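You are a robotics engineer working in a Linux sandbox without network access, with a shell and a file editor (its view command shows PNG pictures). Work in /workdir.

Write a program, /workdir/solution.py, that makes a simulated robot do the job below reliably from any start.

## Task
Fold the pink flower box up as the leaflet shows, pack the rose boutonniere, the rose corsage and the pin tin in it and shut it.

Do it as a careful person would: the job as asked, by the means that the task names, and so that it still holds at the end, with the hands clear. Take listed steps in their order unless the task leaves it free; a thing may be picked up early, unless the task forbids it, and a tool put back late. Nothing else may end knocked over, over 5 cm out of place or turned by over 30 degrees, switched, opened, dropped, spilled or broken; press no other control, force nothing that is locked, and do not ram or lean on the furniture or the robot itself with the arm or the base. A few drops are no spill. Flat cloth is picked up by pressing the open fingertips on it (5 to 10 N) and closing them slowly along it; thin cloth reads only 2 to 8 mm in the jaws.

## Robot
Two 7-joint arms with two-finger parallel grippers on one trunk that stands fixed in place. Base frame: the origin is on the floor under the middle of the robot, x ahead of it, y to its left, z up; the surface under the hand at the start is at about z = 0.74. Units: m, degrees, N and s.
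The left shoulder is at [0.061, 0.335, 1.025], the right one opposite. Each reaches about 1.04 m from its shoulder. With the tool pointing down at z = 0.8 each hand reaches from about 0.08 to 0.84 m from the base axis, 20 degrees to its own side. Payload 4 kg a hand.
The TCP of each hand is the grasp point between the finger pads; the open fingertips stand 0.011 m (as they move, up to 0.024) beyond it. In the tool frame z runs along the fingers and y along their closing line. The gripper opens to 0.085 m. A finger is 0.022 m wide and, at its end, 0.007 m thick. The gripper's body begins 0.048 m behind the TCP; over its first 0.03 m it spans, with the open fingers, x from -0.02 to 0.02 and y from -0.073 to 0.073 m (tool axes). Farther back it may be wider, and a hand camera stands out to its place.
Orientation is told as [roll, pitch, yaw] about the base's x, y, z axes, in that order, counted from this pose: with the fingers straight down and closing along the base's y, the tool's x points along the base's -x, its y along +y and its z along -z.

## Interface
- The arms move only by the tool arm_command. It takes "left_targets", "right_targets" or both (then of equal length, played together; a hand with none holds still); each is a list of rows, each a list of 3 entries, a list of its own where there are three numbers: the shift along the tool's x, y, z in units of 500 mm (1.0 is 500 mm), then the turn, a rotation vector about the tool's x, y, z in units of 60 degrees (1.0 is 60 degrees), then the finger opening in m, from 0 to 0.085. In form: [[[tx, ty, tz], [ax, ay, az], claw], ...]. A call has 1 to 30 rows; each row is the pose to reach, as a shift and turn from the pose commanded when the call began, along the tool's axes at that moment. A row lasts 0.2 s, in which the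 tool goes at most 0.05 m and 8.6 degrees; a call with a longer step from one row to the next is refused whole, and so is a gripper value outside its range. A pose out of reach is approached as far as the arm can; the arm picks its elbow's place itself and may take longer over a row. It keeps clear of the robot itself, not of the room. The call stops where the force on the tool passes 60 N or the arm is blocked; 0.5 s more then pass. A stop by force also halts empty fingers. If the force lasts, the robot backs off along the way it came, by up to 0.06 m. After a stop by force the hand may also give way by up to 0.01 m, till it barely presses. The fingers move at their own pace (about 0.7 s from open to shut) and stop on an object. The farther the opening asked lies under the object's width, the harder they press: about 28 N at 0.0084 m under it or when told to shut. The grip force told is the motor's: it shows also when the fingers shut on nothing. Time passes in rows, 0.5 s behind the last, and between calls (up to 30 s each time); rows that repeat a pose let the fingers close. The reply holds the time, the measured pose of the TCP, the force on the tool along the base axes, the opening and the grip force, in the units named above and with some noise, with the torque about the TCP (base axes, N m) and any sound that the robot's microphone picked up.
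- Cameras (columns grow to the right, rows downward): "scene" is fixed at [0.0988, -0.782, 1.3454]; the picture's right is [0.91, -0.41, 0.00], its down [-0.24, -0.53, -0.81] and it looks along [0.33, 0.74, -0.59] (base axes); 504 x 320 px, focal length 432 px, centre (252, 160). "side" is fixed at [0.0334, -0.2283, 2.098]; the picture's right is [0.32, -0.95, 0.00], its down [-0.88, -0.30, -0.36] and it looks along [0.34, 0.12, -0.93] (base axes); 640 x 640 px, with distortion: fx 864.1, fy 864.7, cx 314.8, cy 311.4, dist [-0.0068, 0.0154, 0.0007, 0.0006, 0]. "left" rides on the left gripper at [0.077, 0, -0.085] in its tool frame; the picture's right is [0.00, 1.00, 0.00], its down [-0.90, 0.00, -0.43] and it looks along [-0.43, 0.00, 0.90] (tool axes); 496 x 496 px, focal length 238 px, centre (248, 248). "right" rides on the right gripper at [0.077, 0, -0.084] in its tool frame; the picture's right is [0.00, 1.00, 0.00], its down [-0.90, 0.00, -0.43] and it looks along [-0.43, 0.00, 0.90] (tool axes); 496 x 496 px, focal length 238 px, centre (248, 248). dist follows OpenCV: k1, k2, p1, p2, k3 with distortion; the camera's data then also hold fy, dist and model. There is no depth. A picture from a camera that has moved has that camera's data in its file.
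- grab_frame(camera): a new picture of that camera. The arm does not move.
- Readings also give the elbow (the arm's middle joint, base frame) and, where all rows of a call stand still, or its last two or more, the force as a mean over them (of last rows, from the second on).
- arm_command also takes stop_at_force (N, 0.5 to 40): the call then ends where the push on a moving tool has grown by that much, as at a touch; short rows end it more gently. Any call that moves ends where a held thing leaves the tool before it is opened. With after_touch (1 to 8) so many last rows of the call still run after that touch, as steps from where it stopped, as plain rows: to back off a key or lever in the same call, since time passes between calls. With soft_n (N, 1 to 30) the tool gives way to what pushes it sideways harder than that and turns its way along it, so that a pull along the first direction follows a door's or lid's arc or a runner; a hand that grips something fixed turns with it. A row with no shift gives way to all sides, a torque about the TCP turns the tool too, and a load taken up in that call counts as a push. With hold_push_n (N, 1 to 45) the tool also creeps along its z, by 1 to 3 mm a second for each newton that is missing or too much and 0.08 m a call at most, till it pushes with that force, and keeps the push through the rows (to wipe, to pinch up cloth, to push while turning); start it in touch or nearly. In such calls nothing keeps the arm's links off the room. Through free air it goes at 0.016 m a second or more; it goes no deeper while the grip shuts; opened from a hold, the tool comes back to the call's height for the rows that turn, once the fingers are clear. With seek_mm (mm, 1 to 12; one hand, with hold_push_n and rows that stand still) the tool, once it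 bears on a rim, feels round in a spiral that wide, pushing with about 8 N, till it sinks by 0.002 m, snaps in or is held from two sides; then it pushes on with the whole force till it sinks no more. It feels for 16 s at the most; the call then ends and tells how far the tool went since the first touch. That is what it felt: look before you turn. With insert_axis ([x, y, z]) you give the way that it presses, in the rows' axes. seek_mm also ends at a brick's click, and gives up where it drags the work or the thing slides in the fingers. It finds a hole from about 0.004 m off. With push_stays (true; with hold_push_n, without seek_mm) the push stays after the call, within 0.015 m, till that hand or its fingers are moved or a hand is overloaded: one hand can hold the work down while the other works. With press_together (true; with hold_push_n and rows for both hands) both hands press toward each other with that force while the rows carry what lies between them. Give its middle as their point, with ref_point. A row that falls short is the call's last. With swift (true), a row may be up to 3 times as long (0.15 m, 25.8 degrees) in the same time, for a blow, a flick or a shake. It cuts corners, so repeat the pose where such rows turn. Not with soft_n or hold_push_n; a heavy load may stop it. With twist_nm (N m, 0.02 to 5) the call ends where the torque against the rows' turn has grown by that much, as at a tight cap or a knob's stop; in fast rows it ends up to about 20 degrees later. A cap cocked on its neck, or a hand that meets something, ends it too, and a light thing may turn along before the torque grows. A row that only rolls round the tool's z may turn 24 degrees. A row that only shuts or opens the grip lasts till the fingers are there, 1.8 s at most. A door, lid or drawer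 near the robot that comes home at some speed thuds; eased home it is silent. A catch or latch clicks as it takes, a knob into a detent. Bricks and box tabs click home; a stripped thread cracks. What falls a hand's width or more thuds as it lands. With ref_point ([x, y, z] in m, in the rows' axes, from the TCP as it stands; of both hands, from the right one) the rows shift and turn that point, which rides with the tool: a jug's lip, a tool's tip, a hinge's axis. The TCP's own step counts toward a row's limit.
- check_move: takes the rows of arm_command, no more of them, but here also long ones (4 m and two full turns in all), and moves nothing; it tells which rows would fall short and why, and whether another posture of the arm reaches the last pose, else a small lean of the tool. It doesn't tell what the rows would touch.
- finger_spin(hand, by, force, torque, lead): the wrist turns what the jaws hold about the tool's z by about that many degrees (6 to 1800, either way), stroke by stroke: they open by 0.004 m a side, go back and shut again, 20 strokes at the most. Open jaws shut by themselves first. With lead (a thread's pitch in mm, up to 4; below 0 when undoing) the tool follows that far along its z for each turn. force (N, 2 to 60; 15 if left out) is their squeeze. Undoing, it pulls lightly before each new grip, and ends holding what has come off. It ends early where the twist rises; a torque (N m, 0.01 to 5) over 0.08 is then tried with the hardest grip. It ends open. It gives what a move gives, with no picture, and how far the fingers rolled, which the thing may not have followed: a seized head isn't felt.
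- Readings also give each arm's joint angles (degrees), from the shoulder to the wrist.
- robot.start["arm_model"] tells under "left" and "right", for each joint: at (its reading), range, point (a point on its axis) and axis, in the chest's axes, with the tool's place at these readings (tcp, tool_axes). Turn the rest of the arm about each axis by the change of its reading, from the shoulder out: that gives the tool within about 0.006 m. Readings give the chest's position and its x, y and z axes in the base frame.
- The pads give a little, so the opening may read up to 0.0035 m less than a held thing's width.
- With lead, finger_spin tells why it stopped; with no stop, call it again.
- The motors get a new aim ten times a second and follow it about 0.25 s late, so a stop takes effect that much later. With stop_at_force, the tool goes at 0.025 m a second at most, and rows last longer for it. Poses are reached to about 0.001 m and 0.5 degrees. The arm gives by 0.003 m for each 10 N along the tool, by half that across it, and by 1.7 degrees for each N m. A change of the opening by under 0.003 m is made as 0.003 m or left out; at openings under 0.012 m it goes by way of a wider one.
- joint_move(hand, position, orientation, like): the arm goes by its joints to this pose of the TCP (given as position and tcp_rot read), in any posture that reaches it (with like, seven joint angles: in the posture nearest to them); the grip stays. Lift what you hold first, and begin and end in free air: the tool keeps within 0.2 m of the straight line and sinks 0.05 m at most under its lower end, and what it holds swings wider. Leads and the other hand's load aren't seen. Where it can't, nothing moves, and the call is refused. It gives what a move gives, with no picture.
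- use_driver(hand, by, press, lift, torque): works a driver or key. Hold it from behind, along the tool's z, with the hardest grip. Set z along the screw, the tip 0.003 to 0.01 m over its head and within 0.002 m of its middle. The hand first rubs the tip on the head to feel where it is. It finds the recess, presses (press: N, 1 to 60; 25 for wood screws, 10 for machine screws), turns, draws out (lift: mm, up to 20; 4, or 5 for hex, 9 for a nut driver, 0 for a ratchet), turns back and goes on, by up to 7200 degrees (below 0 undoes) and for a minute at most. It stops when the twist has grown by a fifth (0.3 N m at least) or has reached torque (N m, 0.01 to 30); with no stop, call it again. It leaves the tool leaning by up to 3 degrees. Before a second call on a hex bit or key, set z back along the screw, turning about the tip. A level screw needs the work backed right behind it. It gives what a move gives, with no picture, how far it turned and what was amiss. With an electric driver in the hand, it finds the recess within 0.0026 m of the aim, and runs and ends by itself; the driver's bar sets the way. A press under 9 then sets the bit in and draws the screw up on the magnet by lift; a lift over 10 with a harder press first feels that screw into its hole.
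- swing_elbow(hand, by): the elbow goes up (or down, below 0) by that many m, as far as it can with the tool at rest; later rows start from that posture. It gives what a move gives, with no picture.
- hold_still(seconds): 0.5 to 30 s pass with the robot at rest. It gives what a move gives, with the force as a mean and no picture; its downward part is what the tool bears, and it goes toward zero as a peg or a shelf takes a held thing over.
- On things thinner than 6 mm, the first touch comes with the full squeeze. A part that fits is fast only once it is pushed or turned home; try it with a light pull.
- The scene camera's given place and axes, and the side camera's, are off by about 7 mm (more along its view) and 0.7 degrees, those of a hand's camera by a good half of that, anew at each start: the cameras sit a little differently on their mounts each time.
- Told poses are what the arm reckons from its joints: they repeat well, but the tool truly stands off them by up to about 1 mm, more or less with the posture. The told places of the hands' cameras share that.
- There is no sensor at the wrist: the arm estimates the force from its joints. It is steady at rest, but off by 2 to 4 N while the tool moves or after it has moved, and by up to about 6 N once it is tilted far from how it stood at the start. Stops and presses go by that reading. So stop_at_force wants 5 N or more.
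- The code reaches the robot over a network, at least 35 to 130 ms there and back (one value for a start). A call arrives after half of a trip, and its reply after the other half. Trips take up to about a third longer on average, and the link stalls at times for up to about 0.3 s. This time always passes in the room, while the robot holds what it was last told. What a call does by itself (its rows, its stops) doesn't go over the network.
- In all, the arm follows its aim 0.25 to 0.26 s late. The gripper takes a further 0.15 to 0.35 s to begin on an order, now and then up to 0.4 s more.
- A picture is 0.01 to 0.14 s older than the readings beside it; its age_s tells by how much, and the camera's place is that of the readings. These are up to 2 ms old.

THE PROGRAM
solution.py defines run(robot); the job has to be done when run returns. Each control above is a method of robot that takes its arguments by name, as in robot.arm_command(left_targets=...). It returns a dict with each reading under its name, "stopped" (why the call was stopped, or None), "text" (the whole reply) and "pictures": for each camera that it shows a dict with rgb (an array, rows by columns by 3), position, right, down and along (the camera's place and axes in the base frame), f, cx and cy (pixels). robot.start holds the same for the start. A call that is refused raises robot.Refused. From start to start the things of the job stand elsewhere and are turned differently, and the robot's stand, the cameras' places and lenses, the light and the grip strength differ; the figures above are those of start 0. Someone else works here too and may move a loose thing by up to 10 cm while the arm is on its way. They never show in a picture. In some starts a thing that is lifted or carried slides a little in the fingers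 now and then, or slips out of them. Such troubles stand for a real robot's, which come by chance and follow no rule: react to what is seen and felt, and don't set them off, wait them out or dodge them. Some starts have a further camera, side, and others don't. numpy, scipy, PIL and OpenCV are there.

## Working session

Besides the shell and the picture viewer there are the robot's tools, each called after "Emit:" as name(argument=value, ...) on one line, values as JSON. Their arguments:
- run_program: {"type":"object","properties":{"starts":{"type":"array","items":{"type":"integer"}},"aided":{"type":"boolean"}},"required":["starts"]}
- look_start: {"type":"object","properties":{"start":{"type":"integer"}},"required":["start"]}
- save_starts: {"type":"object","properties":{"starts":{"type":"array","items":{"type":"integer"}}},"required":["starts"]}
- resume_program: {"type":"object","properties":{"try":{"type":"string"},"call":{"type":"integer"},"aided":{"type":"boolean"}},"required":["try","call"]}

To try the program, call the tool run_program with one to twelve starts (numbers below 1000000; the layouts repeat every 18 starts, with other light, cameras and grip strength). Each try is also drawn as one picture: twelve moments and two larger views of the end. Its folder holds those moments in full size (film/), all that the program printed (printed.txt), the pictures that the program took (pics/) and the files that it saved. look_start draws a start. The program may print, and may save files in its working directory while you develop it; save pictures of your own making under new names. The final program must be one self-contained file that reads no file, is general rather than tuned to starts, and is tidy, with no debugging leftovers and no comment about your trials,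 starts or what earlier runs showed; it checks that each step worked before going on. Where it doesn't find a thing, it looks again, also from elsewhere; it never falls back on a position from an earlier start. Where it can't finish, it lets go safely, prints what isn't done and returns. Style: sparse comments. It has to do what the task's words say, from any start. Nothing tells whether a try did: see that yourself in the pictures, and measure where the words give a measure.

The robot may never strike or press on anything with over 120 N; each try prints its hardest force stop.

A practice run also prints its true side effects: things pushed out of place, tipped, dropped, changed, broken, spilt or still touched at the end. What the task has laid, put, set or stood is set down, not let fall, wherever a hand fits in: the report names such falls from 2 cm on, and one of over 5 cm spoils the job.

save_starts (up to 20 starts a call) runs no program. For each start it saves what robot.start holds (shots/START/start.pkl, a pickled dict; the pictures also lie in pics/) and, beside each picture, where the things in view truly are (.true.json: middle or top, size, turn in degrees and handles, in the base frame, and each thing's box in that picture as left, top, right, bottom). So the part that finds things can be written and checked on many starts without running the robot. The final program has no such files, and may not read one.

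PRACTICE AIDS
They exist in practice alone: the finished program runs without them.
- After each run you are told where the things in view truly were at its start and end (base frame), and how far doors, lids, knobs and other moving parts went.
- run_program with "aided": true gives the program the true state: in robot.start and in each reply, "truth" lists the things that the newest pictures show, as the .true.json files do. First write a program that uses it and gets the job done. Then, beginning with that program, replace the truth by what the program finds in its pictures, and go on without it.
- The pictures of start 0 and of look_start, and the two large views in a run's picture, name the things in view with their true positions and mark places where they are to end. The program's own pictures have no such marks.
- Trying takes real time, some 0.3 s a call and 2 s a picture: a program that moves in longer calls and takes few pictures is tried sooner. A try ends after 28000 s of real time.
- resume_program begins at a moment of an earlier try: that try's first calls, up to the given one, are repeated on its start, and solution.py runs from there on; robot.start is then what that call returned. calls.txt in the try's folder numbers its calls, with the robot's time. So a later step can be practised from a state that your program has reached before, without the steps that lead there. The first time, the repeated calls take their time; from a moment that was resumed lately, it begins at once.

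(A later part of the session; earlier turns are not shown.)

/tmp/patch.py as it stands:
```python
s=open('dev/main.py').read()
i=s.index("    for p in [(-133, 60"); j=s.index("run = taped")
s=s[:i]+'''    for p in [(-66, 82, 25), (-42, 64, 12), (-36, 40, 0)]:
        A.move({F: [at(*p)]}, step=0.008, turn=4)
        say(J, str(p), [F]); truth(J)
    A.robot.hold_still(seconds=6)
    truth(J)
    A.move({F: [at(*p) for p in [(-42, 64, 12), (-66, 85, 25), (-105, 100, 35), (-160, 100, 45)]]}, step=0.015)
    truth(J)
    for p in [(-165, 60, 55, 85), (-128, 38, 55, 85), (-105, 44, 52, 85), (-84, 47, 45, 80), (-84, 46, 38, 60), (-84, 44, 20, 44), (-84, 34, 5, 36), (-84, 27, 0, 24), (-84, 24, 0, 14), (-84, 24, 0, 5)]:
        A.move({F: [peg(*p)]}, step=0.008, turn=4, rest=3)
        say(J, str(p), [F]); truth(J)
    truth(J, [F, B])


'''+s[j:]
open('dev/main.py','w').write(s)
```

```bash
cd /workdir && cat src/20_see.py
```

```text
def mirrored(points):
    return points + [(-x, y) for x, y in points[::-1]]


def blank_panels():
    """Name: (parent, direction from its crease, the crease's distance from the middle, outline), as the blank lies flat."""
    panels = {
        "base": (None, (0, 1), 0, mirrored([(HALF_X, -HALF_Y), (HALF_X, HALF_Y)])),
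        "front": ("base", (0, -1), HALF_Y, mirrored([(86, -139.5), (86, -HALF_Y)])),
        "top": ("front", (0, -1), 139.5, mirrored([(83, -146.2), (83, -139.5)])),
        "inner": ("top", (0, -1), 146.2, mirrored([(80.8, -201.3), (83.3, -146.2)])),
        "back": ("base", (0, 1), HALF_Y, mirrored([(86, HALF_Y), (86, LID_Y)])),
        "lid": ("back", (0, 1), LID_Y, mirrored([(WING_X, LID_Y), (WING_X, FLAP_Y)])),
        "flap": ("lid", (0, 1), FLAP_Y, mirrored([(78, FLAP_Y), (66, FLAP_Y + FLAP)]))}
    wing = [(WING_X, 145), (92, 147), (101, 153), (110, 163), (120.5, 178), (132.1, 199), (132.1, 266), (WING_X, 286)]
    for s in (-1, 1):
        edge = s * 144.4
        panels["tab", s] = ("inner", (0, -1), 201, [(30 * s, -201), (65 * s, -201), (65 * s, -204), (30 * s, -204)])
        panels["side", s] = ("base", (s, 0), HALF_X, [(s * HALF_X, -EAR_Y), (edge, -EAR_Y), (edge, EAR_Y), (s * HALF_X, EAR_Y)])
        panels["wing", s] = ("lid", (s, 0), WING_X, [(s * x, y) for x, y in wing])
        for e in (-1, 1):
            ear = [(89.5, EAR_Y), (142.5, EAR_Y), (142.5, 117), (132, 138), (89.5, 138)]
            panels["ear", s, e] = (("side", s), (0, e), EAR_Y, [(s * x, e * y) for x, y in ear])
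    return panels


PANELS = blank_panels()


def slabs(angles):
    """The corners of every panel, in the box's frame, with the creases folded by these angles."""
    placed, corners = {None: (np.eye(3), np.zeros(3))}, {}
    for name, (parent, out, crease, outline) in PANELS.items():
        R, t = placed[parent]
        if angles.get(name):
            pivot = np.array([out[0] * crease, out[1] * crease, CARD / 2])
            S = rot([out[1], -out[0], 0], angles[name])
            R, t = R @ S, t + R @ (pivot - S @ pivot)
        placed[name] = R, t
        corners[name] = np.array([(x, y, z) for z in (0 if angles else 2, CARD) for x, y in outline]) @ R.T + t
    R, t = placed["back" if angles.get("tipped") else "base"]
    return {name: (points - t) @ R for name, points in corners.items()}


class View:
    """A hand camera's picture. Its mount is the camera's error: a shift in mm and a turn in degrees, in its own axes."""

    def __init__(self, picture, hand, mounts):
        self.hand, self.mounts = hand, mounts
        self.position = np.array(picture["position"], float)
        self.axes = np.array([picture[k] for k in ("right", "down", "along")], float)
        self.focal = np.array([picture["f"], picture.get("fy", picture["f"])])
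        self.centre = np.array([picture["cx"], picture["cy"]]) - 0.5
        self.rgb = cv2.GaussianBlur(np.asarray(picture["rgb"], np.float32), (0, 0), 0.7) + 4
        r, g, b = self.rgb.transpose(2, 0, 1)
        self.red = r - g
        self.hue = np.log(r * b / g ** 2)
        self.leaf = self.hue < -0.65
        self.green = (self.hue < -0.17) & ~self.leaf & (r < g) & (g > 30)
        self.pink = (self.hue > 0.1) & (r > 1.1 * g) & (r > 50)
        self.clear = np.ones(r.shape, np.uint8)
        fingers = np.array([(0, 1), (0, 0.9), (0.33, 0.67), (0.41, 0.67), (0.425, 0.54), (0.575, 0.54), (0.59, 0.67), (0.67, 0.67), (1, 0.9), (1, 1)])
        cv2.fillPoly(self.clear, [np.int32(fingers * r.shape[::-1])], 0)

    def project(self, p):
        mount = self.mounts[self.hand]
        c = ((p - self.position) @ self.axes.T - mount[:3] / 1000) @ Rot.from_rotvec(np.radians(mount[3:])).as_matrix()
        return self.centre + self.focal * c[..., :2] / np.maximum(c[..., 2:], 0.02)

    def onto_table(self, p):
        return self.position + (p - self.position) * (self.position[2] - TABLE) / np.maximum(self.position[2] - p[:, 2:], 0.03)

    def sample(self, layer, pixels, beyond=0.0):
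        return cv2.remap(np.asarray(layer, np.float32), np.float32(pixels), None, cv2.INTER_LINEAR, borderValue=beyond)

    def silhouette(self, box, corners):
        mask = np.zeros(self.hue.shape, np.uint8)
        for points in corners:
            cv2.fillConvexPoly(mask, cv2.convexHull(np.int32(self.project(box.point(points)) * 16)), 1, shift=4)
        return mask

    def edges(self, box, angles, span):
        """Pairs places on the box's outline with where its pink meets the table's green; also counts the places in view."""
        corners = slabs(angles)
        rows, first = [], 0
        for points in corners.values():
            pixels = self.project(box.point(points))
            hull = cv2.convexHull(np.float32(pixels), returnPoints=False)[:, 0]
            for i, j in zip(hull, np.roll(hull, -1)):
                d = pixels[j] - pixels[i]
                n = min(int(np.linalg.norm(d) / 4), 60)
                rows += [(first + i, first + j, (k + 0.5) / n, *unit([d[1], -d[0]])) for k in range(n)]
            first += len(points)
        rows = np.array(rows)
        ends, share, normal = rows[:, :2].astype(int), rows[:, 2:3], rows[:, 3:]
        at = self.project(box.point(between(corners, ends, share)))
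        steps = np.arange(-span - 3, span + 3.1, 0.5)
        line = at[:, None] + normal[:, None] * steps[:, None]
        exposed = self.sample(self.silhouette(box, corners.values()), line, 1)[:, (steps > 2) & (steps < 6)].max(1) == 0
        exposed &= self.sample(self.clear, line).min(1) > 0.99
        red, pink, green = (self.sample(layer, line) for layer in (self.red, self.pink, self.green))
        fall = (red[:, 4:-8] - red[:, 8:-4]) * (pink[:, :-12] > 0.5) * (green[:, 12:] > 0.5)
        k = fall.argmax(1)
        part = red[np.arange(len(at))[:, None], k[:, None] + np.arange(13)]
        inside = np.clip((part - part[:, -1:]) / np.maximum(part[:, :1] - part[:, -1:], 1), 0, 1)
        seen = at + normal * (steps[k] + 0.5 * (inside.sum(1) - 0.5))[:, None]
        keep = exposed & (fall.max(1) > 12)
        in_view = keep | exposed & ((pink + green)[:, [0, -1]].min(1) > 0.5)
        return ends[keep], share[keep], normal[keep], seen[keep], int(in_view.sum())

    def shows_out(self, box, angles, rival):
        """Whether card is seen where it would stand out at the rival angles."""
        folded = cv2.dilate(self.silhouette(box, slabs(angles).values()), np.ones((7, 7), np.uint8))
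        region = (self.silhouette(box, slabs({**angles, **rival}).values()) > folded) & (self.clear > 0)
        return self.pink[region].sum() > 0.5 * region.sum() > 20


def between(corners, ends, share):
    points = np.vstack(list(corners.values()))
    return points[ends[:, 0]] * (1 - share) + points[ends[:, 1]] * share


def fit_box(views, box, angles, free=(), mounts=None):
    """Lays the box's outline on the pictures; frees its place, some creases and, if given, the cameras' mounts.

    Returns the place, the angles and the share of the outline that was found there."""
    def unpack(x):
        if mounts:
            mounts.update(zip(HANDS, x[-12:].reshape(2, 6)))
        return Frame([x[0] / 1000, x[1] / 1000, TABLE], x[2]), {**angles, **dict(zip(free, x[3:]))}

    def misses(x):
        place, folds = unpack(x)
        corners = slabs(folds)
        return np.concatenate([((view.project(place.point(between(corners, ends, share))) - seen) * normal).sum(1)
                               for view, (ends, share, normal, seen, _) in zip(views, pairs)])

    x = np.r_[box.origin[:2] * 1000, box.heading, [angles[n] for n in free], np.zeros(12 if mounts else 0)]
    weight = np.r_[0.2, 0.2, 0.4, [0.25] * len(free), [0.3, 0.3, 0.15, 3, 3, 3] * 2 if mounts else []]
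    start = x.copy()
    for span in (14, 7, 3, 3):
        pairs = [view.edges(*unpack(x), span) for view in views]
        x = least_squares(lambda x: np.r_[misses(x), (x - start) * weight], x, loss="cauchy", f_scale=span / 5, x_scale="jac", max_nfev=10).x
    found = (np.abs(misses(x)) < 2).sum() / max(60, sum(p[-1] for p in pairs))
    return (*unpack(x), found)


class Chart:
    """A grid on a level plane, onto which pictures are laid."""

    def __init__(self, low, high, cell, height=0.0):
        self.low, self.cell = np.array(low, float), cell
        x, y = np.meshgrid(*(np.arange(a, b, cell) for a, b in zip(low, high)))
        self.points = np.dstack([x, y, np.full(x.shape, TABLE + height)])

    def lay(self, view, layer):
        return view.sample(layer, view.project(self.points))

    def index(self, p):
        return (np.asarray(p)[..., :2] - self.low) / self.cell

    def cover(self, shapes):
        mask = np.zeros(self.points.shape[:2], np.uint8)
        for points in shapes:
            cv2.fillConvexPoly(mask, cv2.convexHull(np.int32(self.index(points) * 16)), 1, shift=4)
        return mask


def search_box(views, near, angles, headings):
    """The box's rough place, by matching its shape all over the table, at these headings."""
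    chart, stamp = Chart((-0.3, -1.1), (1.3, 1.1), 0.008), Chart((-0.36, -0.36), (0.361, 0.361), 0.008)
    votes = [chart.lay(v, v.clear * (v.pink * 1.0 - v.green)) for v in views]
    corners, best = slabs(angles).values(), (-np.inf, None)
    for heading in headings:
        box, scores = Frame(near, heading), 0
        for view, vote in zip(views, votes):
            shape = stamp.cover(view.onto_table(box.point(points)) - box.origin for points in corners)
            scores = scores + cv2.matchTemplate(vote, np.float32(shape), cv2.TM_CCORR)
        _, score, _, (column, row) = cv2.minMaxLoc(scores)
        if score > best[0]:
            best = score, Frame(chart.points[row, column] + (0.36, 0.36, 0), heading)
    return best[1]


def spot_items(view, box, angles, item):
    """The places and directions (toward the head) of what looks like this item."""
    centre = view.position[:2]
    chart = Chart(centre - 0.5, centre + 0.5, 0.0015, item.seen_at / 1000)
    grown = cv2.dilate(view.silhouette(box, slabs(angles).values()), np.ones((9, 9), np.uint8))
    level = np.median(view.rgb[view.green][:, 0]) if view.green.any() else 255
    pale = (np.abs(view.hue) < 0.17) & (view.rgb[..., 0] > 1.2 * level)
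    mask = np.uint8(chart.lay(view, (view.pink if item.pink else pale) & (view.clear > grown)) > 0.5)
    ground = chart.lay(view, view.green | view.leaf) > 0.5
    whole = chart.lay(view, view.clear) > 0.99
    found = []
    for contour in cv2.findContours(cv2.morphologyEx(mask, cv2.MORPH_CLOSE, np.ones((3, 3))), cv2.RETR_EXTERNAL, cv2.CHAIN_APPROX_NONE)[0]:
        if not item.area[0] < cv2.contourArea(contour) * 1.5 ** 2 < item.area[1]:
            continue
        blob = cv2.drawContours(np.zeros_like(mask), [contour], 0, 1, -1)
        inner, outer = (cv2.dilate(blob, np.ones((n, n))) for n in (5, 11))
        points = chart.points[blob > 0][:, :2]
        middle = points.mean(0)
        spread, axes = np.linalg.eigh(np.cov((points - middle).T * 1000))
        if ground[outer > inner].mean() < 0.45 or not whole[inner > 0].all() or not item.spread[0] < spread[0] ** 0.5 < item.spread[1]:
            continue
        axis = axes[:, 1]
        along = (points - middle) @ axis
        if (along ** 3).sum() > 0:
            axis, along = -axis, -along
        if item.from_tail:
            stem = points[along < along.min() + 0.03]
            middle = stem.mean(0) + axis * (item.from_tail / 1000 - 0.015)
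        found.append((np.array([*middle, TABLE]), np.array([*axis, 0])))
    return found
```

```bash
cd /workdir && cat src/25_plan.py src/30_bench.py
```

```text
class Ground:
    """Where the table is bare, the blank's own place included."""

    def __init__(self, views, box):
        self.chart = Chart((-0.1, -1.0), (1.3, 1.0), 0.004)
        x = self.chart.points[..., 0]
        votes = 0
        for view in views:
            steepness = (view.position[2] - TABLE) / np.linalg.norm(self.chart.points - view.position, axis=2)
            votes = votes + self.chart.lay(view, view.clear * (view.green - 0.7)) * steepness ** 10
        bare = np.uint8(votes > 0)
        blank = cv2.dilate(self.chart.cover(box.point(points) for points in slabs({}).values()), np.ones((5, 5)))
        self.edge = np.percentile(x[cv2.morphologyEx(bare, cv2.MORPH_OPEN, np.ones((7, 7))) > 0], 0.3)
        free = cv2.morphologyEx(bare | blank | (x < self.edge + 0.02), cv2.MORPH_CLOSE, np.ones((3, 3)))
        self.distance = cv2.distanceTransform(free, cv2.DIST_L2, 5) * 4

    def room(self, points):
        """The distance to the nearest thing, in mm."""
        index = np.clip(np.int32(self.chart.index(points) + 0.5), 0, np.array(self.distance.shape[::-1]) - 1)
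        return self.distance[index[..., 1], index[..., 0]]


OUTLINE = np.array([(*np.add(np.multiply(a, 1 - k), np.multiply(b, k)), 0) for *_, corners in PANELS.values()
                    for a, b in zip(corners, corners[1:] + corners[:1]) for k in (0, 0.25, 0.5, 0.75)])
# Where fingers go down beside the blank: X, Y and the room that they need.
LANDINGS = np.array([(0, -222, 30), (0, 362, 30), (-160, 0, 30), (-160, -50, 30), (160, 0, 50), (160, -50, 50),
                     (-150, 230, 40), (150, 235, 50)])
# The nearest and farthest places that the hand from the front and the hand from the lid have to reach.
REACHED = np.array([[(-160, -45, 0), (-125, -135, 0), (160, 0, 0), (0, 170, 0)],
                    [(-125, 135, 0), (0, 400, 0), (150, 215, 0), (60, 20, 0)]])


def plan_slide(ground, box, shoulders):
    """The places through which to slide the blank so that the hands have room and reach all round it; none if it lies well."""
    side = np.sign(box.heading)

    def cost(origins, heading):
        def at(points):
            return origins[:, None] + Frame((0, 0, 0), heading).point(points)

        cramped = np.hstack([16 - ground.room(at(OUTLINE)), LANDINGS[:, 2] - ground.room(at(LANDINGS * (1, 1, 0)))])
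        spans = np.hstack([np.linalg.norm((at(points) - s)[..., :2], axis=2) for points, s in zip(REACHED, shoulders)])
        strained = np.maximum(FOLDED - spans, spans - STRETCHED) + 0.015
        x, y, _ = origins.T
        faults = [cramped.max(1), 500 * strained.max(1), 1000 * (ground.edge + 0.105 - x)]
        return np.maximum(faults, 0).sum(0) + ((x - 0.45) / 0.05) ** 2 + ((side * y + 0.06) / 0.05) ** 2 + ((side * heading - 90) / 8) ** 2

    origins = Chart((0.34, -0.2), (0.63, 0.2), 0.01).points.reshape(-1, 3)
    goals = [(c, origin, heading) for heading in side * np.arange(78, 103, 6) for c, origin in zip(cost(origins, heading), origins)]
    limit = cost(box.origin[None], box.heading)[0] - 2.5
    needed = min(12, ground.room(box.point(OUTLINE)).min() - 1)
    for c, origin, heading in sorted(goals, key=lambda goal: goal[0])[:400]:
        goal = Frame(origin, heading)
        n = math.ceil(np.linalg.norm(origin - box.origin) / 0.008 + abs(wrap(heading - box.heading)) / 1.5) + 2
        if c > limit or n < 6:
            break
        for early, late in ((1, 1), (2, 1), (1, 2)):
            way = [box.toward(goal, min(1, k * early), min(1, k * late)) for k in np.linspace(0, 1, n)[1:]]
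            if all(ground.room(place.point(OUTLINE)).min() >= needed for place in way):
                return way
    return []


# Places high over the table to look from: x, y to either side, and the tilt outward.
LOOKOUTS = ((0.42, 0.36, 20), (0.42, 0.30, -5), (0.46, 0.52, 10), (0.46, 0.17, 10))
HIGH = TABLE + 0.38


class Bench:
    """Both hands and their cameras at the box. One hand comes from the box's front, the other from its lid."""

    def __init__(self, robot):
        self.arms = Arms(robot)
        self.mounts = {h: np.zeros(6) for h in HANDS}
        self.bias = {h: np.zeros(3) for h in HANDS}
        self.box = self.ground = self.holding = self.carrier = self.coming = None
        self.angles = {}

    @property
    def front(self):
        return "right" if self.box.heading > 0 else "left"

    @property
    def back(self):
        return other(self.front)

    def end(self, hand):
        return -1 if hand == self.front else 1

    def finger(self, hand, tip, lean=0.0, box=None):
        """Shut jaws, across the box, leaning toward the hand's own end as nearly by this much as the arm allows."""
        e, chain, poses = self.end(hand), self.arms.chain[hand], []
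        for a in [lean] + sorted(range(-8, 40), key=lambda a: abs(a - lean)):
            corner = UP * 11 * (abs(sin(a)) - sin(lean))
            poses.append((box or self.box).pose(tip + corner, [0, -e * sin(a), -cos(a)], [0, e * cos(a), -sin(a)]))
            if not chain.strain(*poses[-1][:2]):
                break
        return min(poses, key=lambda pose: abs(chain.strain(*pose[:2])))

    def lead(self, hand, y, z, lean):
        """The same on the box's middle line, placed by the fingertips' leading edge."""
        return self.finger(hand, np.array([0, y + 11 * self.end(hand) * cos(lean), z - 11 * sin(lean)]), lean)

    def lengthwise(self, y, z, lean=0.0, gap=0.0):
        """The front hand with its jaws closing along the box, placed by the leading finger's outer corner."""
        u = np.array([0, cos(lean), sin(lean)])
        return self.box.pose(np.array([0, y, z]) - u * (gap / 2 + FINGER), [0, sin(lean), -cos(lean)], AHEAD, gap / 1000)

    def astride(self, y, z, lean, gap):
        """The same, placed by the trailing finger's inner corner."""
        return self.lengthwise(y + (gap + FINGER) * cos(lean), z + (gap + FINGER) * sin(lean), lean, gap)

    def tip(self, hand, commanded=False):
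        p, R = self.arms.cmd[hand] if commanded else self.arms.pose(hand)
        return self.box.local(p + R[:, 2] * tip_length(self.arms.claw[hand]))

    def force(self, hand):
        return self.box.M.T @ (self.arms.force(hand) - self.bias[hand])

    def tare(self, hand):
        self.bias[hand] = self.arms.force(hand)

    def nudge(self, hand, by, step=0.004):
        self.arms.shift(hand, self.box.M @ np.asarray(by, float) / 1000, step, rest=2)

    def bear(self, hand, want):
        for _ in range(4):
            miss = self.force(hand) - want
            if np.abs(miss).max() < 2.5:
                break
            self.nudge(hand, np.clip(miss * [0.7, 0.7, 0.5], -8, 8))

    def rise(self, hand, z):
        height = self.tip(hand, True)[2]
        if height < z:
            self.arms.lift(hand, self.arms.cmd[hand][0][2] + (z - height) / 1000)

    def land(self, hand, pose_at):
        """Brings the fingertips down beside the card, till they just touch the table."""
        self.arms.move({hand: [pose_at(200), pose_at(40)]})
        self.arms.move({hand: [pose_at(4)]}, rest=2, stop_at_force=9)
        self.tare(hand)
        self.nudge(hand, (0, 0, -4.5))
        for _ in range(4):
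            if self.force(hand)[2] > 1.5:
                return
            self.nudge(hand, (0, 0, -1))
        self.arms.move({hand: [pose_at(0.5)]}, rest=2)

    def push_edge(self, hand, inward, newtons, farthest):
        """Pushes on till the card pushes back this hard; tells whether it did within so many mm."""
        start = self.tip(hand)
        for _ in range(12):
            miss = newtons + self.force(hand) @ inward
            if miss < 1.5:
                return True
            if (self.tip(hand) - start) @ inward > farthest:
                break
            self.nudge(hand, inward * min(0.6 * miss, 7.0))
        return False

    def ready(self, hand):
        """Lifts a hand off the box, to where its camera looks along it."""
        if self.holding and self.holding[0] == hand:
            self.holding = None
        self.rise(hand, 90)
        self.rise(hand, 200)
        p, R, _ = self.finger(hand, (0, -130, 200) if hand == self.front else (0, 300, 230), 20)
        self.arms.travel(hand, p, R)
        if self.arms.claw[hand] and hand != self.carrier:
            self.arms.grip(hand, 0)

    def hands_off(self):
        if self.holding:
            self.ready(self.holding[0])

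    def hold(self, hand, y, want):
        """Presses the card down on its middle line with this force."""
        if self.holding != (hand, y):
            self.hands_off()
            self.ready(other(hand))
            self.arms.travel(hand, *self.finger(hand, (0, y, 200), 20)[:2])
            self.arms.move({hand: [self.finger(hand, (0, y, 90), 20)]}, rest=1)
            self.locate(*HANDS)
            self.arms.move({hand: [self.finger(hand, (0, y, 70), 20), self.finger(hand, (0, y, 12), 20)]}, rest=2, stop_at_force=9)
            self.tare(hand)
            self.nudge(hand, (0, 0, -9))
            self.holding = hand, y
            self.bear(hand, want)
            self.locate(other(hand))
            if np.linalg.norm(self.tip(hand)[:2] - (0, y)) > 10:
                raise Trouble("the box has moved")
        self.bear(hand, want)

    def withdraw(self):
        """Backs both hands off along their fingers and lifts them well over the box."""
        self.holding = None
        for hand in HANDS:
            p, R = self.arms.cmd[hand]
            if p[2] < TABLE + 0.24:
                self.arms.move({hand: [(self.arms.chain[hand].within(p - 0.07 * R[:, 2], R), R, self.arms.claw[hand])]})
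                self.arms.lift(hand, max(TABLE + 0.26, self.arms.cmd[hand][0][2]))

    def look(self, hand):
        return View(self.arms.robot.grab_frame(camera=hand)["pictures"][hand], hand, self.mounts)

    def survey(self, lookout, go=None):
        x, y, tilt = lookout
        A = self.arms
        for hand in sorted(HANDS, key=lambda h: A.cmd[h][0][1] * A.chain[h].side):
            (go or A.travel)(hand, np.array([x, y * A.chain[hand].side, HIGH]), aim([sin(tilt), 0, -cos(tilt)], AHEAD))
            if A.claw[hand] and hand != self.carrier:
                A.grip(hand, 0)
        return [self.look(hand) for hand in HANDS]

    def fit(self, views, box, angles):
        locked = angles.get("front") == 90
        loose = [name for name in angles if name in ("back", "lid", "flap") or name[0] == "wing"
                 or not locked and (name in ("front", "inner") or name[0] == "side")]
        return fit_box(views, box, angles, loose)

    def locate(self, *hands):
        views = [self.look(hand) for hand in hands]
        box, angles, found = self.fit(views, self.box, self.angles)
        if found < 0.6:
            raise Trouble("the box isn't seen where it should be")
        self.box, self.angles = box, angles
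        return views

    def confirm(self, hand, folded, slack):
        """Looks whether the creases have stayed at these angles rather than the slack ones."""
        self.ready(hand)
        angles = {**self.angles, **folded}
        if self.look(hand).shows_out(self.box, angles, slack):
            raise Trouble("the card hasn't stayed as it was folded")
        self.angles = angles

    def find_box(self):
        """Looks for the box all over the table, as it was last seen or as the work in hand would leave it."""
        near, headings = (self.box.origin, self.box.heading + np.arange(-36, 37, 6)) if self.box else ((0.5, 0, TABLE), range(0, 360, 6))
        for lookout in LOOKOUTS:
            views = self.survey(lookout)
            states = [self.angles] + ([{**self.angles, **self.coming}] if self.coming else [])
            box, angles, found = max((self.fit(views, search_box(views, near, a, headings), a) for a in states), key=lambda fit: fit[2])
            if found > 0.5:
                self.box, self.angles = box, angles
                return views
        raise Trouble("the box isn't to be seen")
```

```bash
cd /workdir && cat src/40_fold.py; cat dev/harness.py; cat build.sh
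```

```text
class Job(Bench):
    def steps(self):
        steps = [("finding the blank", self.find_blank), ("laying the blank within reach", self.lay_blank)]
        steps += [("folding a side up", partial(self.fold_side, s)) for s in (-1, 1)]
        steps += [("folding an ear in", partial(self.fold_ear, s, e)) for e in (-1, 1) for s in (1, -1)]
        steps += [("raising the front wall", self.raise_front), ("locking the front wall", self.lock_front)]
        steps += [("creasing the back wall", self.tip_tray)]
        steps += [("folding a lid wing", partial(self.fold_wing, s)) for s in (-1, 1)]
        steps += [("folding the lid flap", self.fold_flap), ("standing the box on its floor", self.lower_tray)]
        steps += [("packing the " + item.name, partial(self.pack, item)) for item in ITEMS]
        return steps + [("shutting the lid", self.shut)]

    def attempt(self, name, step):
        self.coming = None
        for again in range(4):
            try:
                if again:
                    self.withdraw()
                    if self.ground:
                        self.find_box()
                step()
                return True
            except (Trouble, self.arms.robot.Refused) as trouble:
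                print("Trouble in %s: %s" % (name, trouble))
        return False

    def find_blank(self):
        """Finds the blank, and from its outline how the hands' cameras sit on their mounts."""
        A = self.arms
        self.box = None
        for hand in HANDS:
            A.lift(hand, HIGH)
        views = self.survey(LOOKOUTS[1], A.swing) + self.find_box()
        x, y, _ = self.box.point((0, 70, 0))
        for hand in HANDS:
            home, side = A.cmd[hand], A.chain[hand].side
            A.travel(hand, np.array([min(x, 0.58) - 0.04, side * max(side * y, -0.05), TABLE + 0.24]), aim([sin(10), 0, -cos(10)], AHEAD))
            views.append(self.look(hand))
            A.travel(hand, *home)
        for hand in HANDS:
            self.ready(hand)
        views += [self.look(hand) for hand in HANDS]
        self.box, _, found = fit_box(views, self.box, {}, mounts=self.mounts)
        if found < 0.9:
            raise Trouble("the pictures of the blank don't agree")
        self.ground = Ground(views, self.box)

    def lay_blank(self):
        """Slides the blank, caught between fingertips in two of its notches, to where the hands can work on it."""
        A, F, B = self.arms, self.front, self.back

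        def notch(hand, box, z):
            return self.finger(F, (93, -152, z), box=box) if hand == F else box.pose((-119, 148, z), -UP, AHEAD)

        def cage(box, z):
            return {hand: [notch(hand, box, z)] for hand in HANDS}

        def drawn(hand, way):
            """The fingertips rest on the table, but for where they pass onto it over its edge."""
            x = np.array([notch(hand, box, 0)[0][0] for box in way]) - self.ground.edge
            climbs = (x > -0.03) & (x < 0) & (np.gradient(x) > 0)
            return [notch(hand, box, 0.7 if climb else -2) for box, climb in zip(way, climbs)]

        def plan():
            return plan_slide(self.ground, self.box, [A.chain[F].shoulder, A.chain[B].shoulder])

        for _ in range(3):
            if not plan():
                return
            for hand in HANDS:
                p, R, _ = notch(hand, self.box, 200)
                A.travel(hand, A.chain[hand].within(p, R), R)
            A.move(cage(self.box, 90), rest=1)
            self.locate(F, B)
            way = [self.box] * 3 + plan()
            A.move(cage(self.box, 30))
            A.move(cage(self.box, 1), rest=1, stop_at_force=9)
            A.move({hand: drawn(hand, way) for hand in HANDS}, rest=1)
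            self.box = way[-1]
            A.move(cage(self.box, 60))
            self.ready(F)
            self.ready(B)
            self.locate(F, B)

    def fold_panel(self, hand, name, width, lift_at, bend_at, angle):
        """Lifts a flat panel by friction on its edge, gets under it and bends it far enough for the crease to set."""
        A, e = self.arms, self.end(hand)
        out, hinge = np.array([*PANELS[name][1], 0.0]), PANELS[name][2]

        def at(d, z, place, lean=0.0):
            tip = out * (d + FINGER) + UP * z
            if out[0]:
                return self.finger(hand, tip + ALONG * place, lean)
            return self.box.pose(tip, [0, -e * sin(lean), -cos(lean)], AHEAD)

        def bent(a, clear=0.0):
            r = 0.7 * width
            return at(hinge + 2 + r * cos(a) + 1.5 * sin(a) + clear, 1.5 + r * sin(a) - 1.5 * cos(a), bend_at, 20)

        self.land(hand, lambda z: at(hinge + width + 5, z, lift_at))
        if self.push_edge(hand, -out, 14, 13):
            real, cmd = self.tip(hand), self.tip(hand, True)
            give, hinge = (real - cmd) @ out, real @ out - FINGER - width
            low = min(cmd[2], real[2]) - 11 * np.linalg.norm(A.cmd[hand][1][:2, 2])
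            A.move({hand: [at(hinge + (width - give) * cos(a) + 1.5 * sin(a), low + (width - 0.7 * give) * sin(a), lift_at) for a in range(5, 56, 5)]})
            A.move({hand: [at(hinge + width - 5, 42, lift_at), at(hinge + width + 14, 30, bend_at, 20)]}, step=0.015)
        A.move({hand: [at(hinge + width + 10, 6, bend_at, 20)]}, step=0.015)
        A.move({hand: [at(hinge + 5 + width * cos(a), max(6, width * sin(a) - 17), bend_at, 20) for a in range(25, 86, 5)]})
        A.move({hand: [bent(a) for a in np.linspace(95, angle, 6)]}, step=0.008, turn=4)
        A.robot.hold_still(seconds=7)
        A.move({hand: [bent((angle + 90) / 2), bent(90), bent(80, 22)]}, step=0.01)

    def fold_side(self, s):
        self.hold(self.back, 5, (-6 * s, 0, 30))
        self.fold_panel(self.front, ("side", s), WALL, 0, -45, 154)
        self.confirm(self.front, {("side", s): 85}, {("side", s): 30})

    def fold_ear(self, s, e):
        A, hand = self.arms, self.front if e < 0 else self.back
        self.hold(other(hand), -5 * e, (0, 0, 18))

        def at(a, r, face, out=0.0, z=27):
            x = HALF_X + 3 - r * sin(a) + (1.5 + out) * cos(a) + FINGER * face
            y = EAR_Y + r * cos(a) + (1.5 + out) * sin(a) + 11 * cos(20)
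            return self.finger(hand, np.array([s * x, e * y, z]), 20)

        way = [at(a, 40, 1) for a in range(0, 91, 10)] + [at(a, r, -1) for a, r in zip(np.linspace(100, 145, 6), np.linspace(30, 47, 6))]
        A.move({hand: [at(-12, 42, 1, 16, z) for z in (120, 27)]})
        A.move({hand: way}, step=0.008)
        A.robot.hold_still(seconds=6)
        A.move({hand: [at(125, 49, -1), at(105, 50, -1), at(85, 50, -1, 12)]}, step=0.012)
        self.confirm(hand, {("ear", s, e): 83}, {("ear", s, e): 10})

    def raise_front(self):
        """Creases the front wall and its two inner panels by sweeping them over the box's floor."""
        A, F, at = self.arms, self.front, self.lengthwise
        self.hold(self.back, 35, (0, 4, 25))
        self.land(F, lambda z: at(-207, z))
        if self.push_edge(F, ALONG, 10, 13):
            real, cmd = self.tip(F), self.tip(F, True)
            reach = -HALF_Y - cmd[1] - FINGER
            A.move({F: [at(-HALF_Y - (reach - a / 4) * cos(a), min(cmd[2], real[2]) + reach * sin(a)) for a in (3, 6, 10, 15, 20, 24, 28)]}, rest=10)
            A.move({F: [at(-198, 36), at(-214, 25)]}, step=0.01)
        A.move({F: [at(-211, 2)]}, step=0.01, rest=2)
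        self.tare(F)
        self.push_edge(F, ALONG, 6, 20)
        for point in (-192, 20), (-175, 44), (-153, 65, 10), (-126, 80, 25), (-97, 86, 35), (-68, 82, 25), (-49, 63, 10):
            A.move({F: [at(*point)]}, step=0.008, turn=4)
        A.robot.hold_still(seconds=5)
        A.move({F: [at(-68, 85, 25), at(-105, 100, 35), at(-160, 100, 45)]}, step=0.015)
        self.confirm(F, {"front": 42, "top": 46, "inner": 15}, {"front": 10, "top": 10, "inner": 0})

    def lock_front(self):
        """Rolls the inner wall down over the ears with the open jaws and pinches its tabs into their slots."""
        A, F = self.arms, self.front
        self.hold(self.back, 35, (0, 4, 25))
        A.clicks = 0
        A.move({F: [self.lengthwise(-160, 180, 20), self.lengthwise(-170, 130, 45)]})
        try:
            for point in ((-165, 60, 60, 85), (-128, 38, 60, 85), (-105, 44, 60, 85), (-84, 47, 60, 85), (-84, 47, 60, 44), (-84, 47, 45, 44),
                          (-84, 47, 45, 38), (-84, 46, 25, 38), (-84, 46, 25, 33), (-84, 42, 8, 33), (-84, 42, 8, 27), (-84, 32, 0, 27),
                          (-84, 20, 0, 28), (-84, 22, 0, 28), (-84, 21, 0, 20), (-84, 24, 0, 14), (-84, 26, 0, 10), (-84, 26, 0, 2), (-84, 26, 0, 30)):
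                A.move({F: [self.astride(*point)]}, step=0.008, turn=4, rest=3)
        except Trouble:
            A.grip(F, min(OPEN, A.gap(F) + 0.02))
            raise
        self.rise(F, 90)
        A.grip(F, 0)
        A.move({F: [self.finger(F, (0, -78, z)) for z in (90, 66)]}, rest=2)
        self.tare(F)
        self.nudge(F, (0, 0, -6))
        self.bear(F, (0, 0, 12))
        if A.clicks < 2 and self.force(F)[2] < 8:
            raise Trouble("the tabs haven't gone home")
        square = dict.fromkeys(["front", ("side", -1), ("side", 1), ("ear", -1, -1), ("ear", 1, -1)], 90)
        self.confirm(F, {**square, "top": 80, "inner": 100}, {"front": 45, "top": 46, "inner": 35})

    def tip_tray(self):
        """Creases the back wall by tipping the tray over onto the lid; it stays tipped, and the lid lies flat."""
        if self.angles.get("tipped"):
            return
        A, F = self.arms, self.front
        self.coming = {"back": 38, "tipped": True}
        self.hold(self.back, 255, (0, 4, 28))
        A.move({F: [self.lead(F, -95, 90, 35), self.lead(F, -90, 50, 35)]}, rest=2)
        self.tare(F)
        if not self.push_edge(F, ALONG, 4, 30):
            raise Trouble("the front wall wasn't felt")
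        y, z = self.tip(F, True)[1] + 11 * cos(35) - HALF_Y, 48.5

        def arc(a, out=0):
            return self.lead(F, HALF_Y + (y - out) * cos(a) + z * sin(a), 1.5 - (y - out) * sin(a) + z * cos(a), max(0, 35 - a / 2))

        A.move({F: [arc(a) for a in np.arange(3, 91, 3)]})
        A.robot.hold_still(seconds=6)
        A.move({F: [arc(a) for a in range(85, 44, -5)] + [arc(42, 25)]})
        self.confirm(F, self.coming, {"back": 12})

    def fold_wing(self, s):
        hand = self.front if s < 0 else self.back
        e = self.end(hand)
        self.hold(other(hand), 232.5 - 22.5 * e, (-6 * s, 0, 30))
        self.fold_panel(hand, ("wing", s), WING, 232.5 - 17.5 * e, 232.5 + 22.5 * e, 147)
        self.confirm(hand, {("wing", s): 86}, {("wing", s): 30})

    def fold_flap(self):
        self.hold(self.front, 210, (0, -6, 30))
        self.fold_panel(self.back, "flap", FLAP, 0, 0, 116)
        self.confirm(self.back, {"flap": 64}, {"flap": 0})

    def lower_tray(self):
        """Takes the lid up by its flap, so that the tray comes down on its floor again."""
        if not self.angles["tipped"]:
            return
        A, B = self.arms, self.back
        self.coming = {"tipped": False}
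        self.hands_off()
        self.ready(B)
        self.locate(*HANDS)

        def flap(turn, gap, r=24):
            y, z, a = FLAP_Y - HALF_Y + r * cos(64), r * sin(64), 64 + turn
            return self.box.pose((0, HALF_Y + y * cos(turn) - z * sin(turn), 1.5 + y * sin(turn) + z * cos(turn)), [0, -cos(a), -sin(a)], AHEAD, gap)

        A.travel(B, *flap(0, 0, 130)[:2])
        A.grip(B, 0.03)
        A.move({B: [flap(0, 0.03)]}, step=0.015)
        try:
            A.grip(B, 0)
            A.move({B: [flap(turn, 0) for turn in np.linspace(2.5, 50, 20)]}, rest=1)
        finally:
            A.grip(B, 0.03)
        A.move({B: [flap(50, 0.03, 100)]})
        self.ready(B)
        box, angles, found = self.fit([self.look(hand) for hand in HANDS], self.box, {**self.angles, **self.coming})
        if found < 0.6:
            raise Trouble("the tray doesn't stand on its floor")
        self.box, self.angles = box, angles

    def find_item(self, item):
        for lookout in LOOKOUTS:
            spots = [spot for view in self.survey(lookout) for spot in spot_items(view, self.box, self.angles, item)]
            if spots:
                return min(spots, key=lambda spot: np.linalg.norm(spot[0] - self.box.origin))
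        raise Trouble("the %s isn't to be seen" % item.name)

    def grasp(self, hand, item, spot, axis):
        """The best pose for gripping an item, and whether the camera then stands over its head."""
        chain, options = self.arms.chain[hand], []
        outward = unit((spot - chain.shoulder) * (1, 1, 0))
        for turn in range(0, 360, 30 if item.round else 180):
            camera = rot(UP, turn) @ (outward if item.round else axis)
            for lean in sorted(range(-30, 31), key=abs):
                R = aim(outward * sin(lean) - UP * cos(lean), camera)
                p = spot + UP * (item.grip_at / 1000 + item.width / 2000 * abs(R[2, 1]) + 0.011 * abs(R[2, 0])) - R[:, 2] * tip_length(item.width / 1000)
                if not chain.strain(p, R) and not chain.strain(p + 0.11 * UP, R):
                    break
            cramped = max(0, 30 - self.ground.room(spot + 0.09 * camera))
            options.append((abs(chain.roll(p, R)) + 300 * abs(R[2, 1]) + 2 * cramped, p, R, turn == 0))
        return min(options, key=lambda option: option[0])[1:]

    def pick(self, item):
        A = self.arms
        spot, axis = self.find_item(item)
        hand = HANDS[int(spot[1] < 0)]
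        A.grip(hand, item.approach / 1000)
        p, R, _ = self.grasp(hand, item, spot, axis)
        A.travel(hand, A.chain[hand].within(p + 0.22 * UP, R), R)
        for _ in range(5):
            A.travel(hand, p + 0.11 * UP, R)
            spots = spot_items(self.look(hand), self.box, self.angles, item)
            if not spots:
                break
            aimed, (spot, axis) = (p, R), min(spots, key=lambda new: np.linalg.norm(new[0] - spot))
            p, R, headward = self.grasp(hand, item, spot, axis)
            if np.linalg.norm(p - aimed[0]) < 0.012 and R[:, 0] @ aimed[1][:, 0] > cos(35):
                A.move({hand: [(p + 0.04 * UP, R, A.claw[hand])]})
                A.move({hand: [(p, R, A.claw[hand])]}, rest=1, stop_at_force=9)
                A.grip(hand, (item.width - 9) / 1000)
                if abs(A.gap(hand) * 1000 - item.width) > 6:
                    A.grip(hand, item.approach / 1000)
                    raise Trouble("the %s isn't rightly in the jaws" % item.name)
                self.carrier, self.headward = hand, headward
                return
        raise Trouble("the %s isn't where it was" % item.name)

    def carries(self, item):
        return self.carrier and self.arms.gap(self.carrier) * 1000 > item.width - 6.5

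    def pack(self, item):
        if not self.carries(item):
            self.carrier = None
            self.pick(item)
        A, hand = self.arms, self.carrier
        camera = -ALONG if self.headward or not item.from_tail else ALONG

        def over(z):
            return (*self.box.pose((*item.place, z), -UP, camera, item.width / 1000)[:2], A.claw[hand])

        height = 90 if self.tip(hand)[1] < 60 else 215
        self.rise(hand, 40)
        self.rise(hand, height)
        A.travel(hand, *over(height)[:2])
        A.move({hand: [over(110)]}, rest=1)
        self.locate(*HANDS)
        if not self.carries(item):
            raise Trouble("the %s has slipped out" % item.name)
        A.move({hand: [over(80), over(68)]})
        A.move({hand: [over(CARD + item.grip_at + 0.5)]}, rest=1, touch=True, stop_at_force=7)
        if self.tip(hand)[2] > CARD + item.grip_at + 15:
            raise Trouble("the %s has met something on its way down" % item.name)
        A.grip(hand, (item.width + 10) / 1000)
        self.carrier = None
        self.rise(hand, 120)
        self.look(hand)
        self.rise(hand, 215)

    def shut(self):
        """One hand folds the lid over while the other stops the box, tucks the flap in and presses the lid down."""
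        A, F, B = self.arms, self.front, self.back
        self.coming = {"back": 55, "lid": 55}
        self.ready(F)
        self.ready(B)
        self.locate(F, B)

        def on_lid(wall, slope, r, lean, clear=0.0):
            y, z, off = HALF_Y + (LID_Y - HALF_Y) * cos(wall), 1.5 + (LID_Y - HALF_Y) * sin(wall), 1.5 + clear
            return self.lead(B, y + r * cos(slope) + off * sin(slope), z + r * sin(slope) - off * cos(slope), lean)

        A.move({B: [self.lead(B, 300, 200, 30), self.lead(B, 290, 125, 58), on_lid(39, 39, 120, 58, 14)]})
        A.move({F: [self.lead(F, *point) for point in ((-100, 130, 40), (-95, 48, 40), (-84, 48, 40))]}, step=0.02, rest=2)
        A.move({B: [on_lid(*point) for point in ((55, 58, 110, 55), (68, 76, 60, 50), (80, 92, 38, 50), (88, 112, 36, 45), (89, 130, 36, 35),
                                                 (89, 140, 36, 25), (89, 150, 36, 18), (89, 160, 36, 12), (89, 164, 36, 10))]}, step=0.008, turn=4, rest=1)
        A.move({F: [self.lead(F, -112, 60, 35), self.lead(F, -112, 108, 20)]}, step=0.012)
        for y, z in (-87, 101), (-77, 92), (-66, 87), (-66, 76), (-70, 66):
            A.move({F: [self.lead(F, y, z, 20)]}, step=0.006, rest=1)
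        A.move({F: [self.lead(F, y, z, 20) for y, z in ((-90, 70), (-90, 125), (-54, 125))]}, step=0.012)
        self.tare(F)
        A.move({F: [self.lead(F, -54, 69, 20)]}, step=0.006, rest=2)
        self.bear(F, (0, 0, 15))
        A.robot.hold_still(seconds=10)
        down = self.tip(F)[2] < 67
        self.rise(F, 130)
        self.rise(B, 130)
        self.ready(F)
        self.ready(B)
        box, angles, found = self.fit([self.look(F), self.look(B)], self.box, {**self.angles, "back": 88, "lid": 90, "flap": 90})
        if not down or found < 0.6 or angles["back"] + angles["lid"] < 170:
            raise Trouble("the lid hasn't stayed shut")

    def let_go(self):
        A = self.arms
        try:
            if self.carrier:
                p, R = A.cmd[self.carrier]
                A.move({self.carrier: [(np.array([p[0], p[1], TABLE + 0.026]), R, A.claw[self.carrier])]}, touch=True, stop_at_force=7)
                A.grip(self.carrier, min(OPEN, A.gap(self.carrier) + 0.012))
            self.withdraw()
        except (Trouble, A.robot.Refused) as trouble:
            print("Trouble in letting go:", trouble)


def run(robot):
    job = Job(robot)
    steps = job.steps()
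    for n, (name, step) in enumerate(steps):
        if not job.attempt(name, step):
            job.let_go()
            print("Not done: " + ", ".join(dict.fromkeys(name for name, _ in steps[n:])))
            return
    print("The box is folded, packed and shut.")


import pickle, os


class Tape:
    def __init__(self, robot, resume):
        self.robot, self.log, self.old, self.n = robot, [], [], 0
        self.Refused = robot.Refused
        self.start = robot.start
        self.T = {}
        if resume:
            d = pickle.load(open('/workdir/runs/%s/tape.pkl' % resume[0], 'rb'))
            self.start, self.old = d['start'], d['log'][:resume[1]]

    def __getattr__(self, name):
        def call(**kw):
            if self.n < len(self.old):
                nm, okw, r = self.old[self.n]
                if nm != name or str(okw)[:4000] != str(kw)[:4000]:
                    if not getattr(Tape, 'warned', 0) or nm != name:
                        _print('TAPE MISMATCH at', self.n + 1, nm, name, 'of', len(self.old)); Tape.warned = 1
            else:
                try:
                    r = getattr(self.robot, name)(**kw)
                except self.Refused as e:
                    r = ('refused', str(e))
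            self.n += 1
            self.log.append((name, kw, r))
            if isinstance(r, tuple):
                print('REFUSED', name, r[1][:300])
                raise self.Refused(r[1])
            if name == 'grab_frame':
                for t in r.get('truth', []):
                    self.T[t['name'].replace('pink flower box ', '')] = dict(t, call=self.n)
            extra = [l[:170] for l in r['text'].split('\n') if not l.startswith(('stops so far', 't:', 'left_', 'right_', 'chest')) and 'joints allow' not in l and l.strip() not in ('', 'taken')]
            if extra and name != 'check_move':
                print('  #%d' % self.n, *extra)
            return r
        return call

    def save(self):
        pickle.dump({'start': self.start, 'log': self.log, 'fits': FITS}, open('tape.pkl', 'wb'))


_print = print
TAPE = None
FITS = []


def print(*a):
    if TAPE is None or TAPE.n >= len(TAPE.old):
        with open('log.txt', 'a') as f:
            _print(*a, file=f)
        if str(a[0]).startswith(('Trouble', 'Not', 'The box', '   items')):
            _print('#%d' % TAPE.n, *[str(x)[:130] for x in a])


def short(n):
    return n if n == 'lid' else ''.join(w[0] for w in n.split())


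def fresh(k):
    return {n: t for n, t in TAPE.T.items() if t['call'] > TAPE.n - k}


def tell(box, k=2):
    T = fresh(k)
    b = T.get('pink flower box')
    s = ' '.join('%s=%.0f' % (short(n), t['now']) for n, t in sorted(T.items()) if abs(t.get('now', 0)) > 1.5)
    if b:
        s += ' | off %s %.1f t%s' % (np.round(box.local(b['centre'])[:2], 1), (b['yaw'] + 90 - box.heading + 90) % 180 - 90, b['tilt'])
    return s


def say(job, tag, hands=HANDS):
    A = job.arms
    print('#%d' % TAPE.n, tag, *['%s %s F%s g%.1f' % (h[0], np.round(job.tip(h), 1), np.round(job.box.M.T @ A.force(h), 1), A.gap(h) * 1000) for h in hands])


def peek(job, *cams):
    for c in cams or ('side',):
        try:
            TAPE.grab_frame(camera=c)
        except TAPE.Refused:
            pass
    print('   #%d T' % TAPE.n, tell(job.box, len(cams) or 1))


_fit_box = fit_box


def fit_box(views, box, angles, free=(), mounts=None):
    r = _fit_box(views, box, angles, free, mounts)
    FITS.append((TAPE.n, len(views), box.origin, box.heading, angles, free, r[0].origin, r[0].heading, r[1], r[2], dict(views[0].mounts)))
    print('  #%d fit%d %.2f' % (TAPE.n, len(views), r[2]), np.round(r[0].origin[:2], 3), '%.1f' % r[0].heading,
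          *['%s=%.0f' % (n if isinstance(n, str) else n[0][0] + '-+'[n[1] > 0], r[1][n]) for n in free], '| T', tell(r[0], min(2, len(views))),
          *([np.round(m, 1) for m in mounts.values()] if mounts else []))
    return r


_shows_out = View.shows_out


def shows_out(self, box, angles, rival):
    folded = cv2.dilate(self.silhouette(box, slabs(angles).values()), np.ones((7, 7), np.uint8))
    region = (self.silhouette(box, slabs({**angles, **rival}).values()) > folded) & (self.clear > 0)
    print('  #%d out %d/%d | T' % (TAPE.n, self.pink[region].sum(), region.sum()), tell(box, 1))
    return _shows_out(self, box, angles, rival)


View.shows_out = shows_out
_spot_items = spot_items


def spot_items(view, box, angles, item):
    r = _spot_items(view, box, angles, item)
    t = TAPE.T.get(item.name)
    if r:
        print('  #%d spot' % TAPE.n, view.hand, *['%s %.0f' % (np.round(p[:2], 3), bearing(a)) for p, a in r], '| T', t and (t['centre'], t['yaw'], t['tilt']))
    return r


_plan_slide = plan_slide


def plan_slide(ground, box, shoulders):
    r = _plan_slide(ground, box, shoulders)
    if r:
        print('  plan', np.round(r[-1].origin[:2], 3), r[-1].heading, len(r), 'edge %.3f' % ground.edge)
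    return r


_attempt = Job.attempt


def attempt(self, name, step):
    print('#%d t=%.0f' % (TAPE.n, self.arms.last['t']), name)
    ok = _attempt(self, name, step)
    if name.startswith(('packing', 'shutting')):
        print('   items', *['%s %s t%s' % (i.name[5:9], np.round(self.box.local(TAPE.T[i.name]['centre'])), TAPE.T[i.name]['tilt']) for i in ITEMS if i.name in fresh(4)])
    if STOP and name.startswith(STOP):
        raise SystemExit
    return ok


Job.attempt = attempt
_run = run


def run(robot):
    global TAPE
    np.set_printoptions(suppress=True, linewidth=200)
    TAPE = Tape(robot, RESUME)
    try:
        _run(TAPE)
    except SystemExit:
        pass
    finally:
        TAPE.save()
#!/bin/bash
# usage: [STOP=prefix] build.sh [run_dir call]   |   build.sh final
cd /workdir
if [ "$1" = final ]; then cat src/*.py > solution.py; else
if [ -n "$1" ]; then R="('$1', $2)"; else R=None; fi
{ cat src/*.py; echo; echo "RESUME = $R"; echo "STOP = '$STOP'"; cat dev/harness.py; cat dev/patch.py 2>/dev/null; } > solution.py
fi
python3 -c "import ast;ast.parse(open('solution.py').read())"
```

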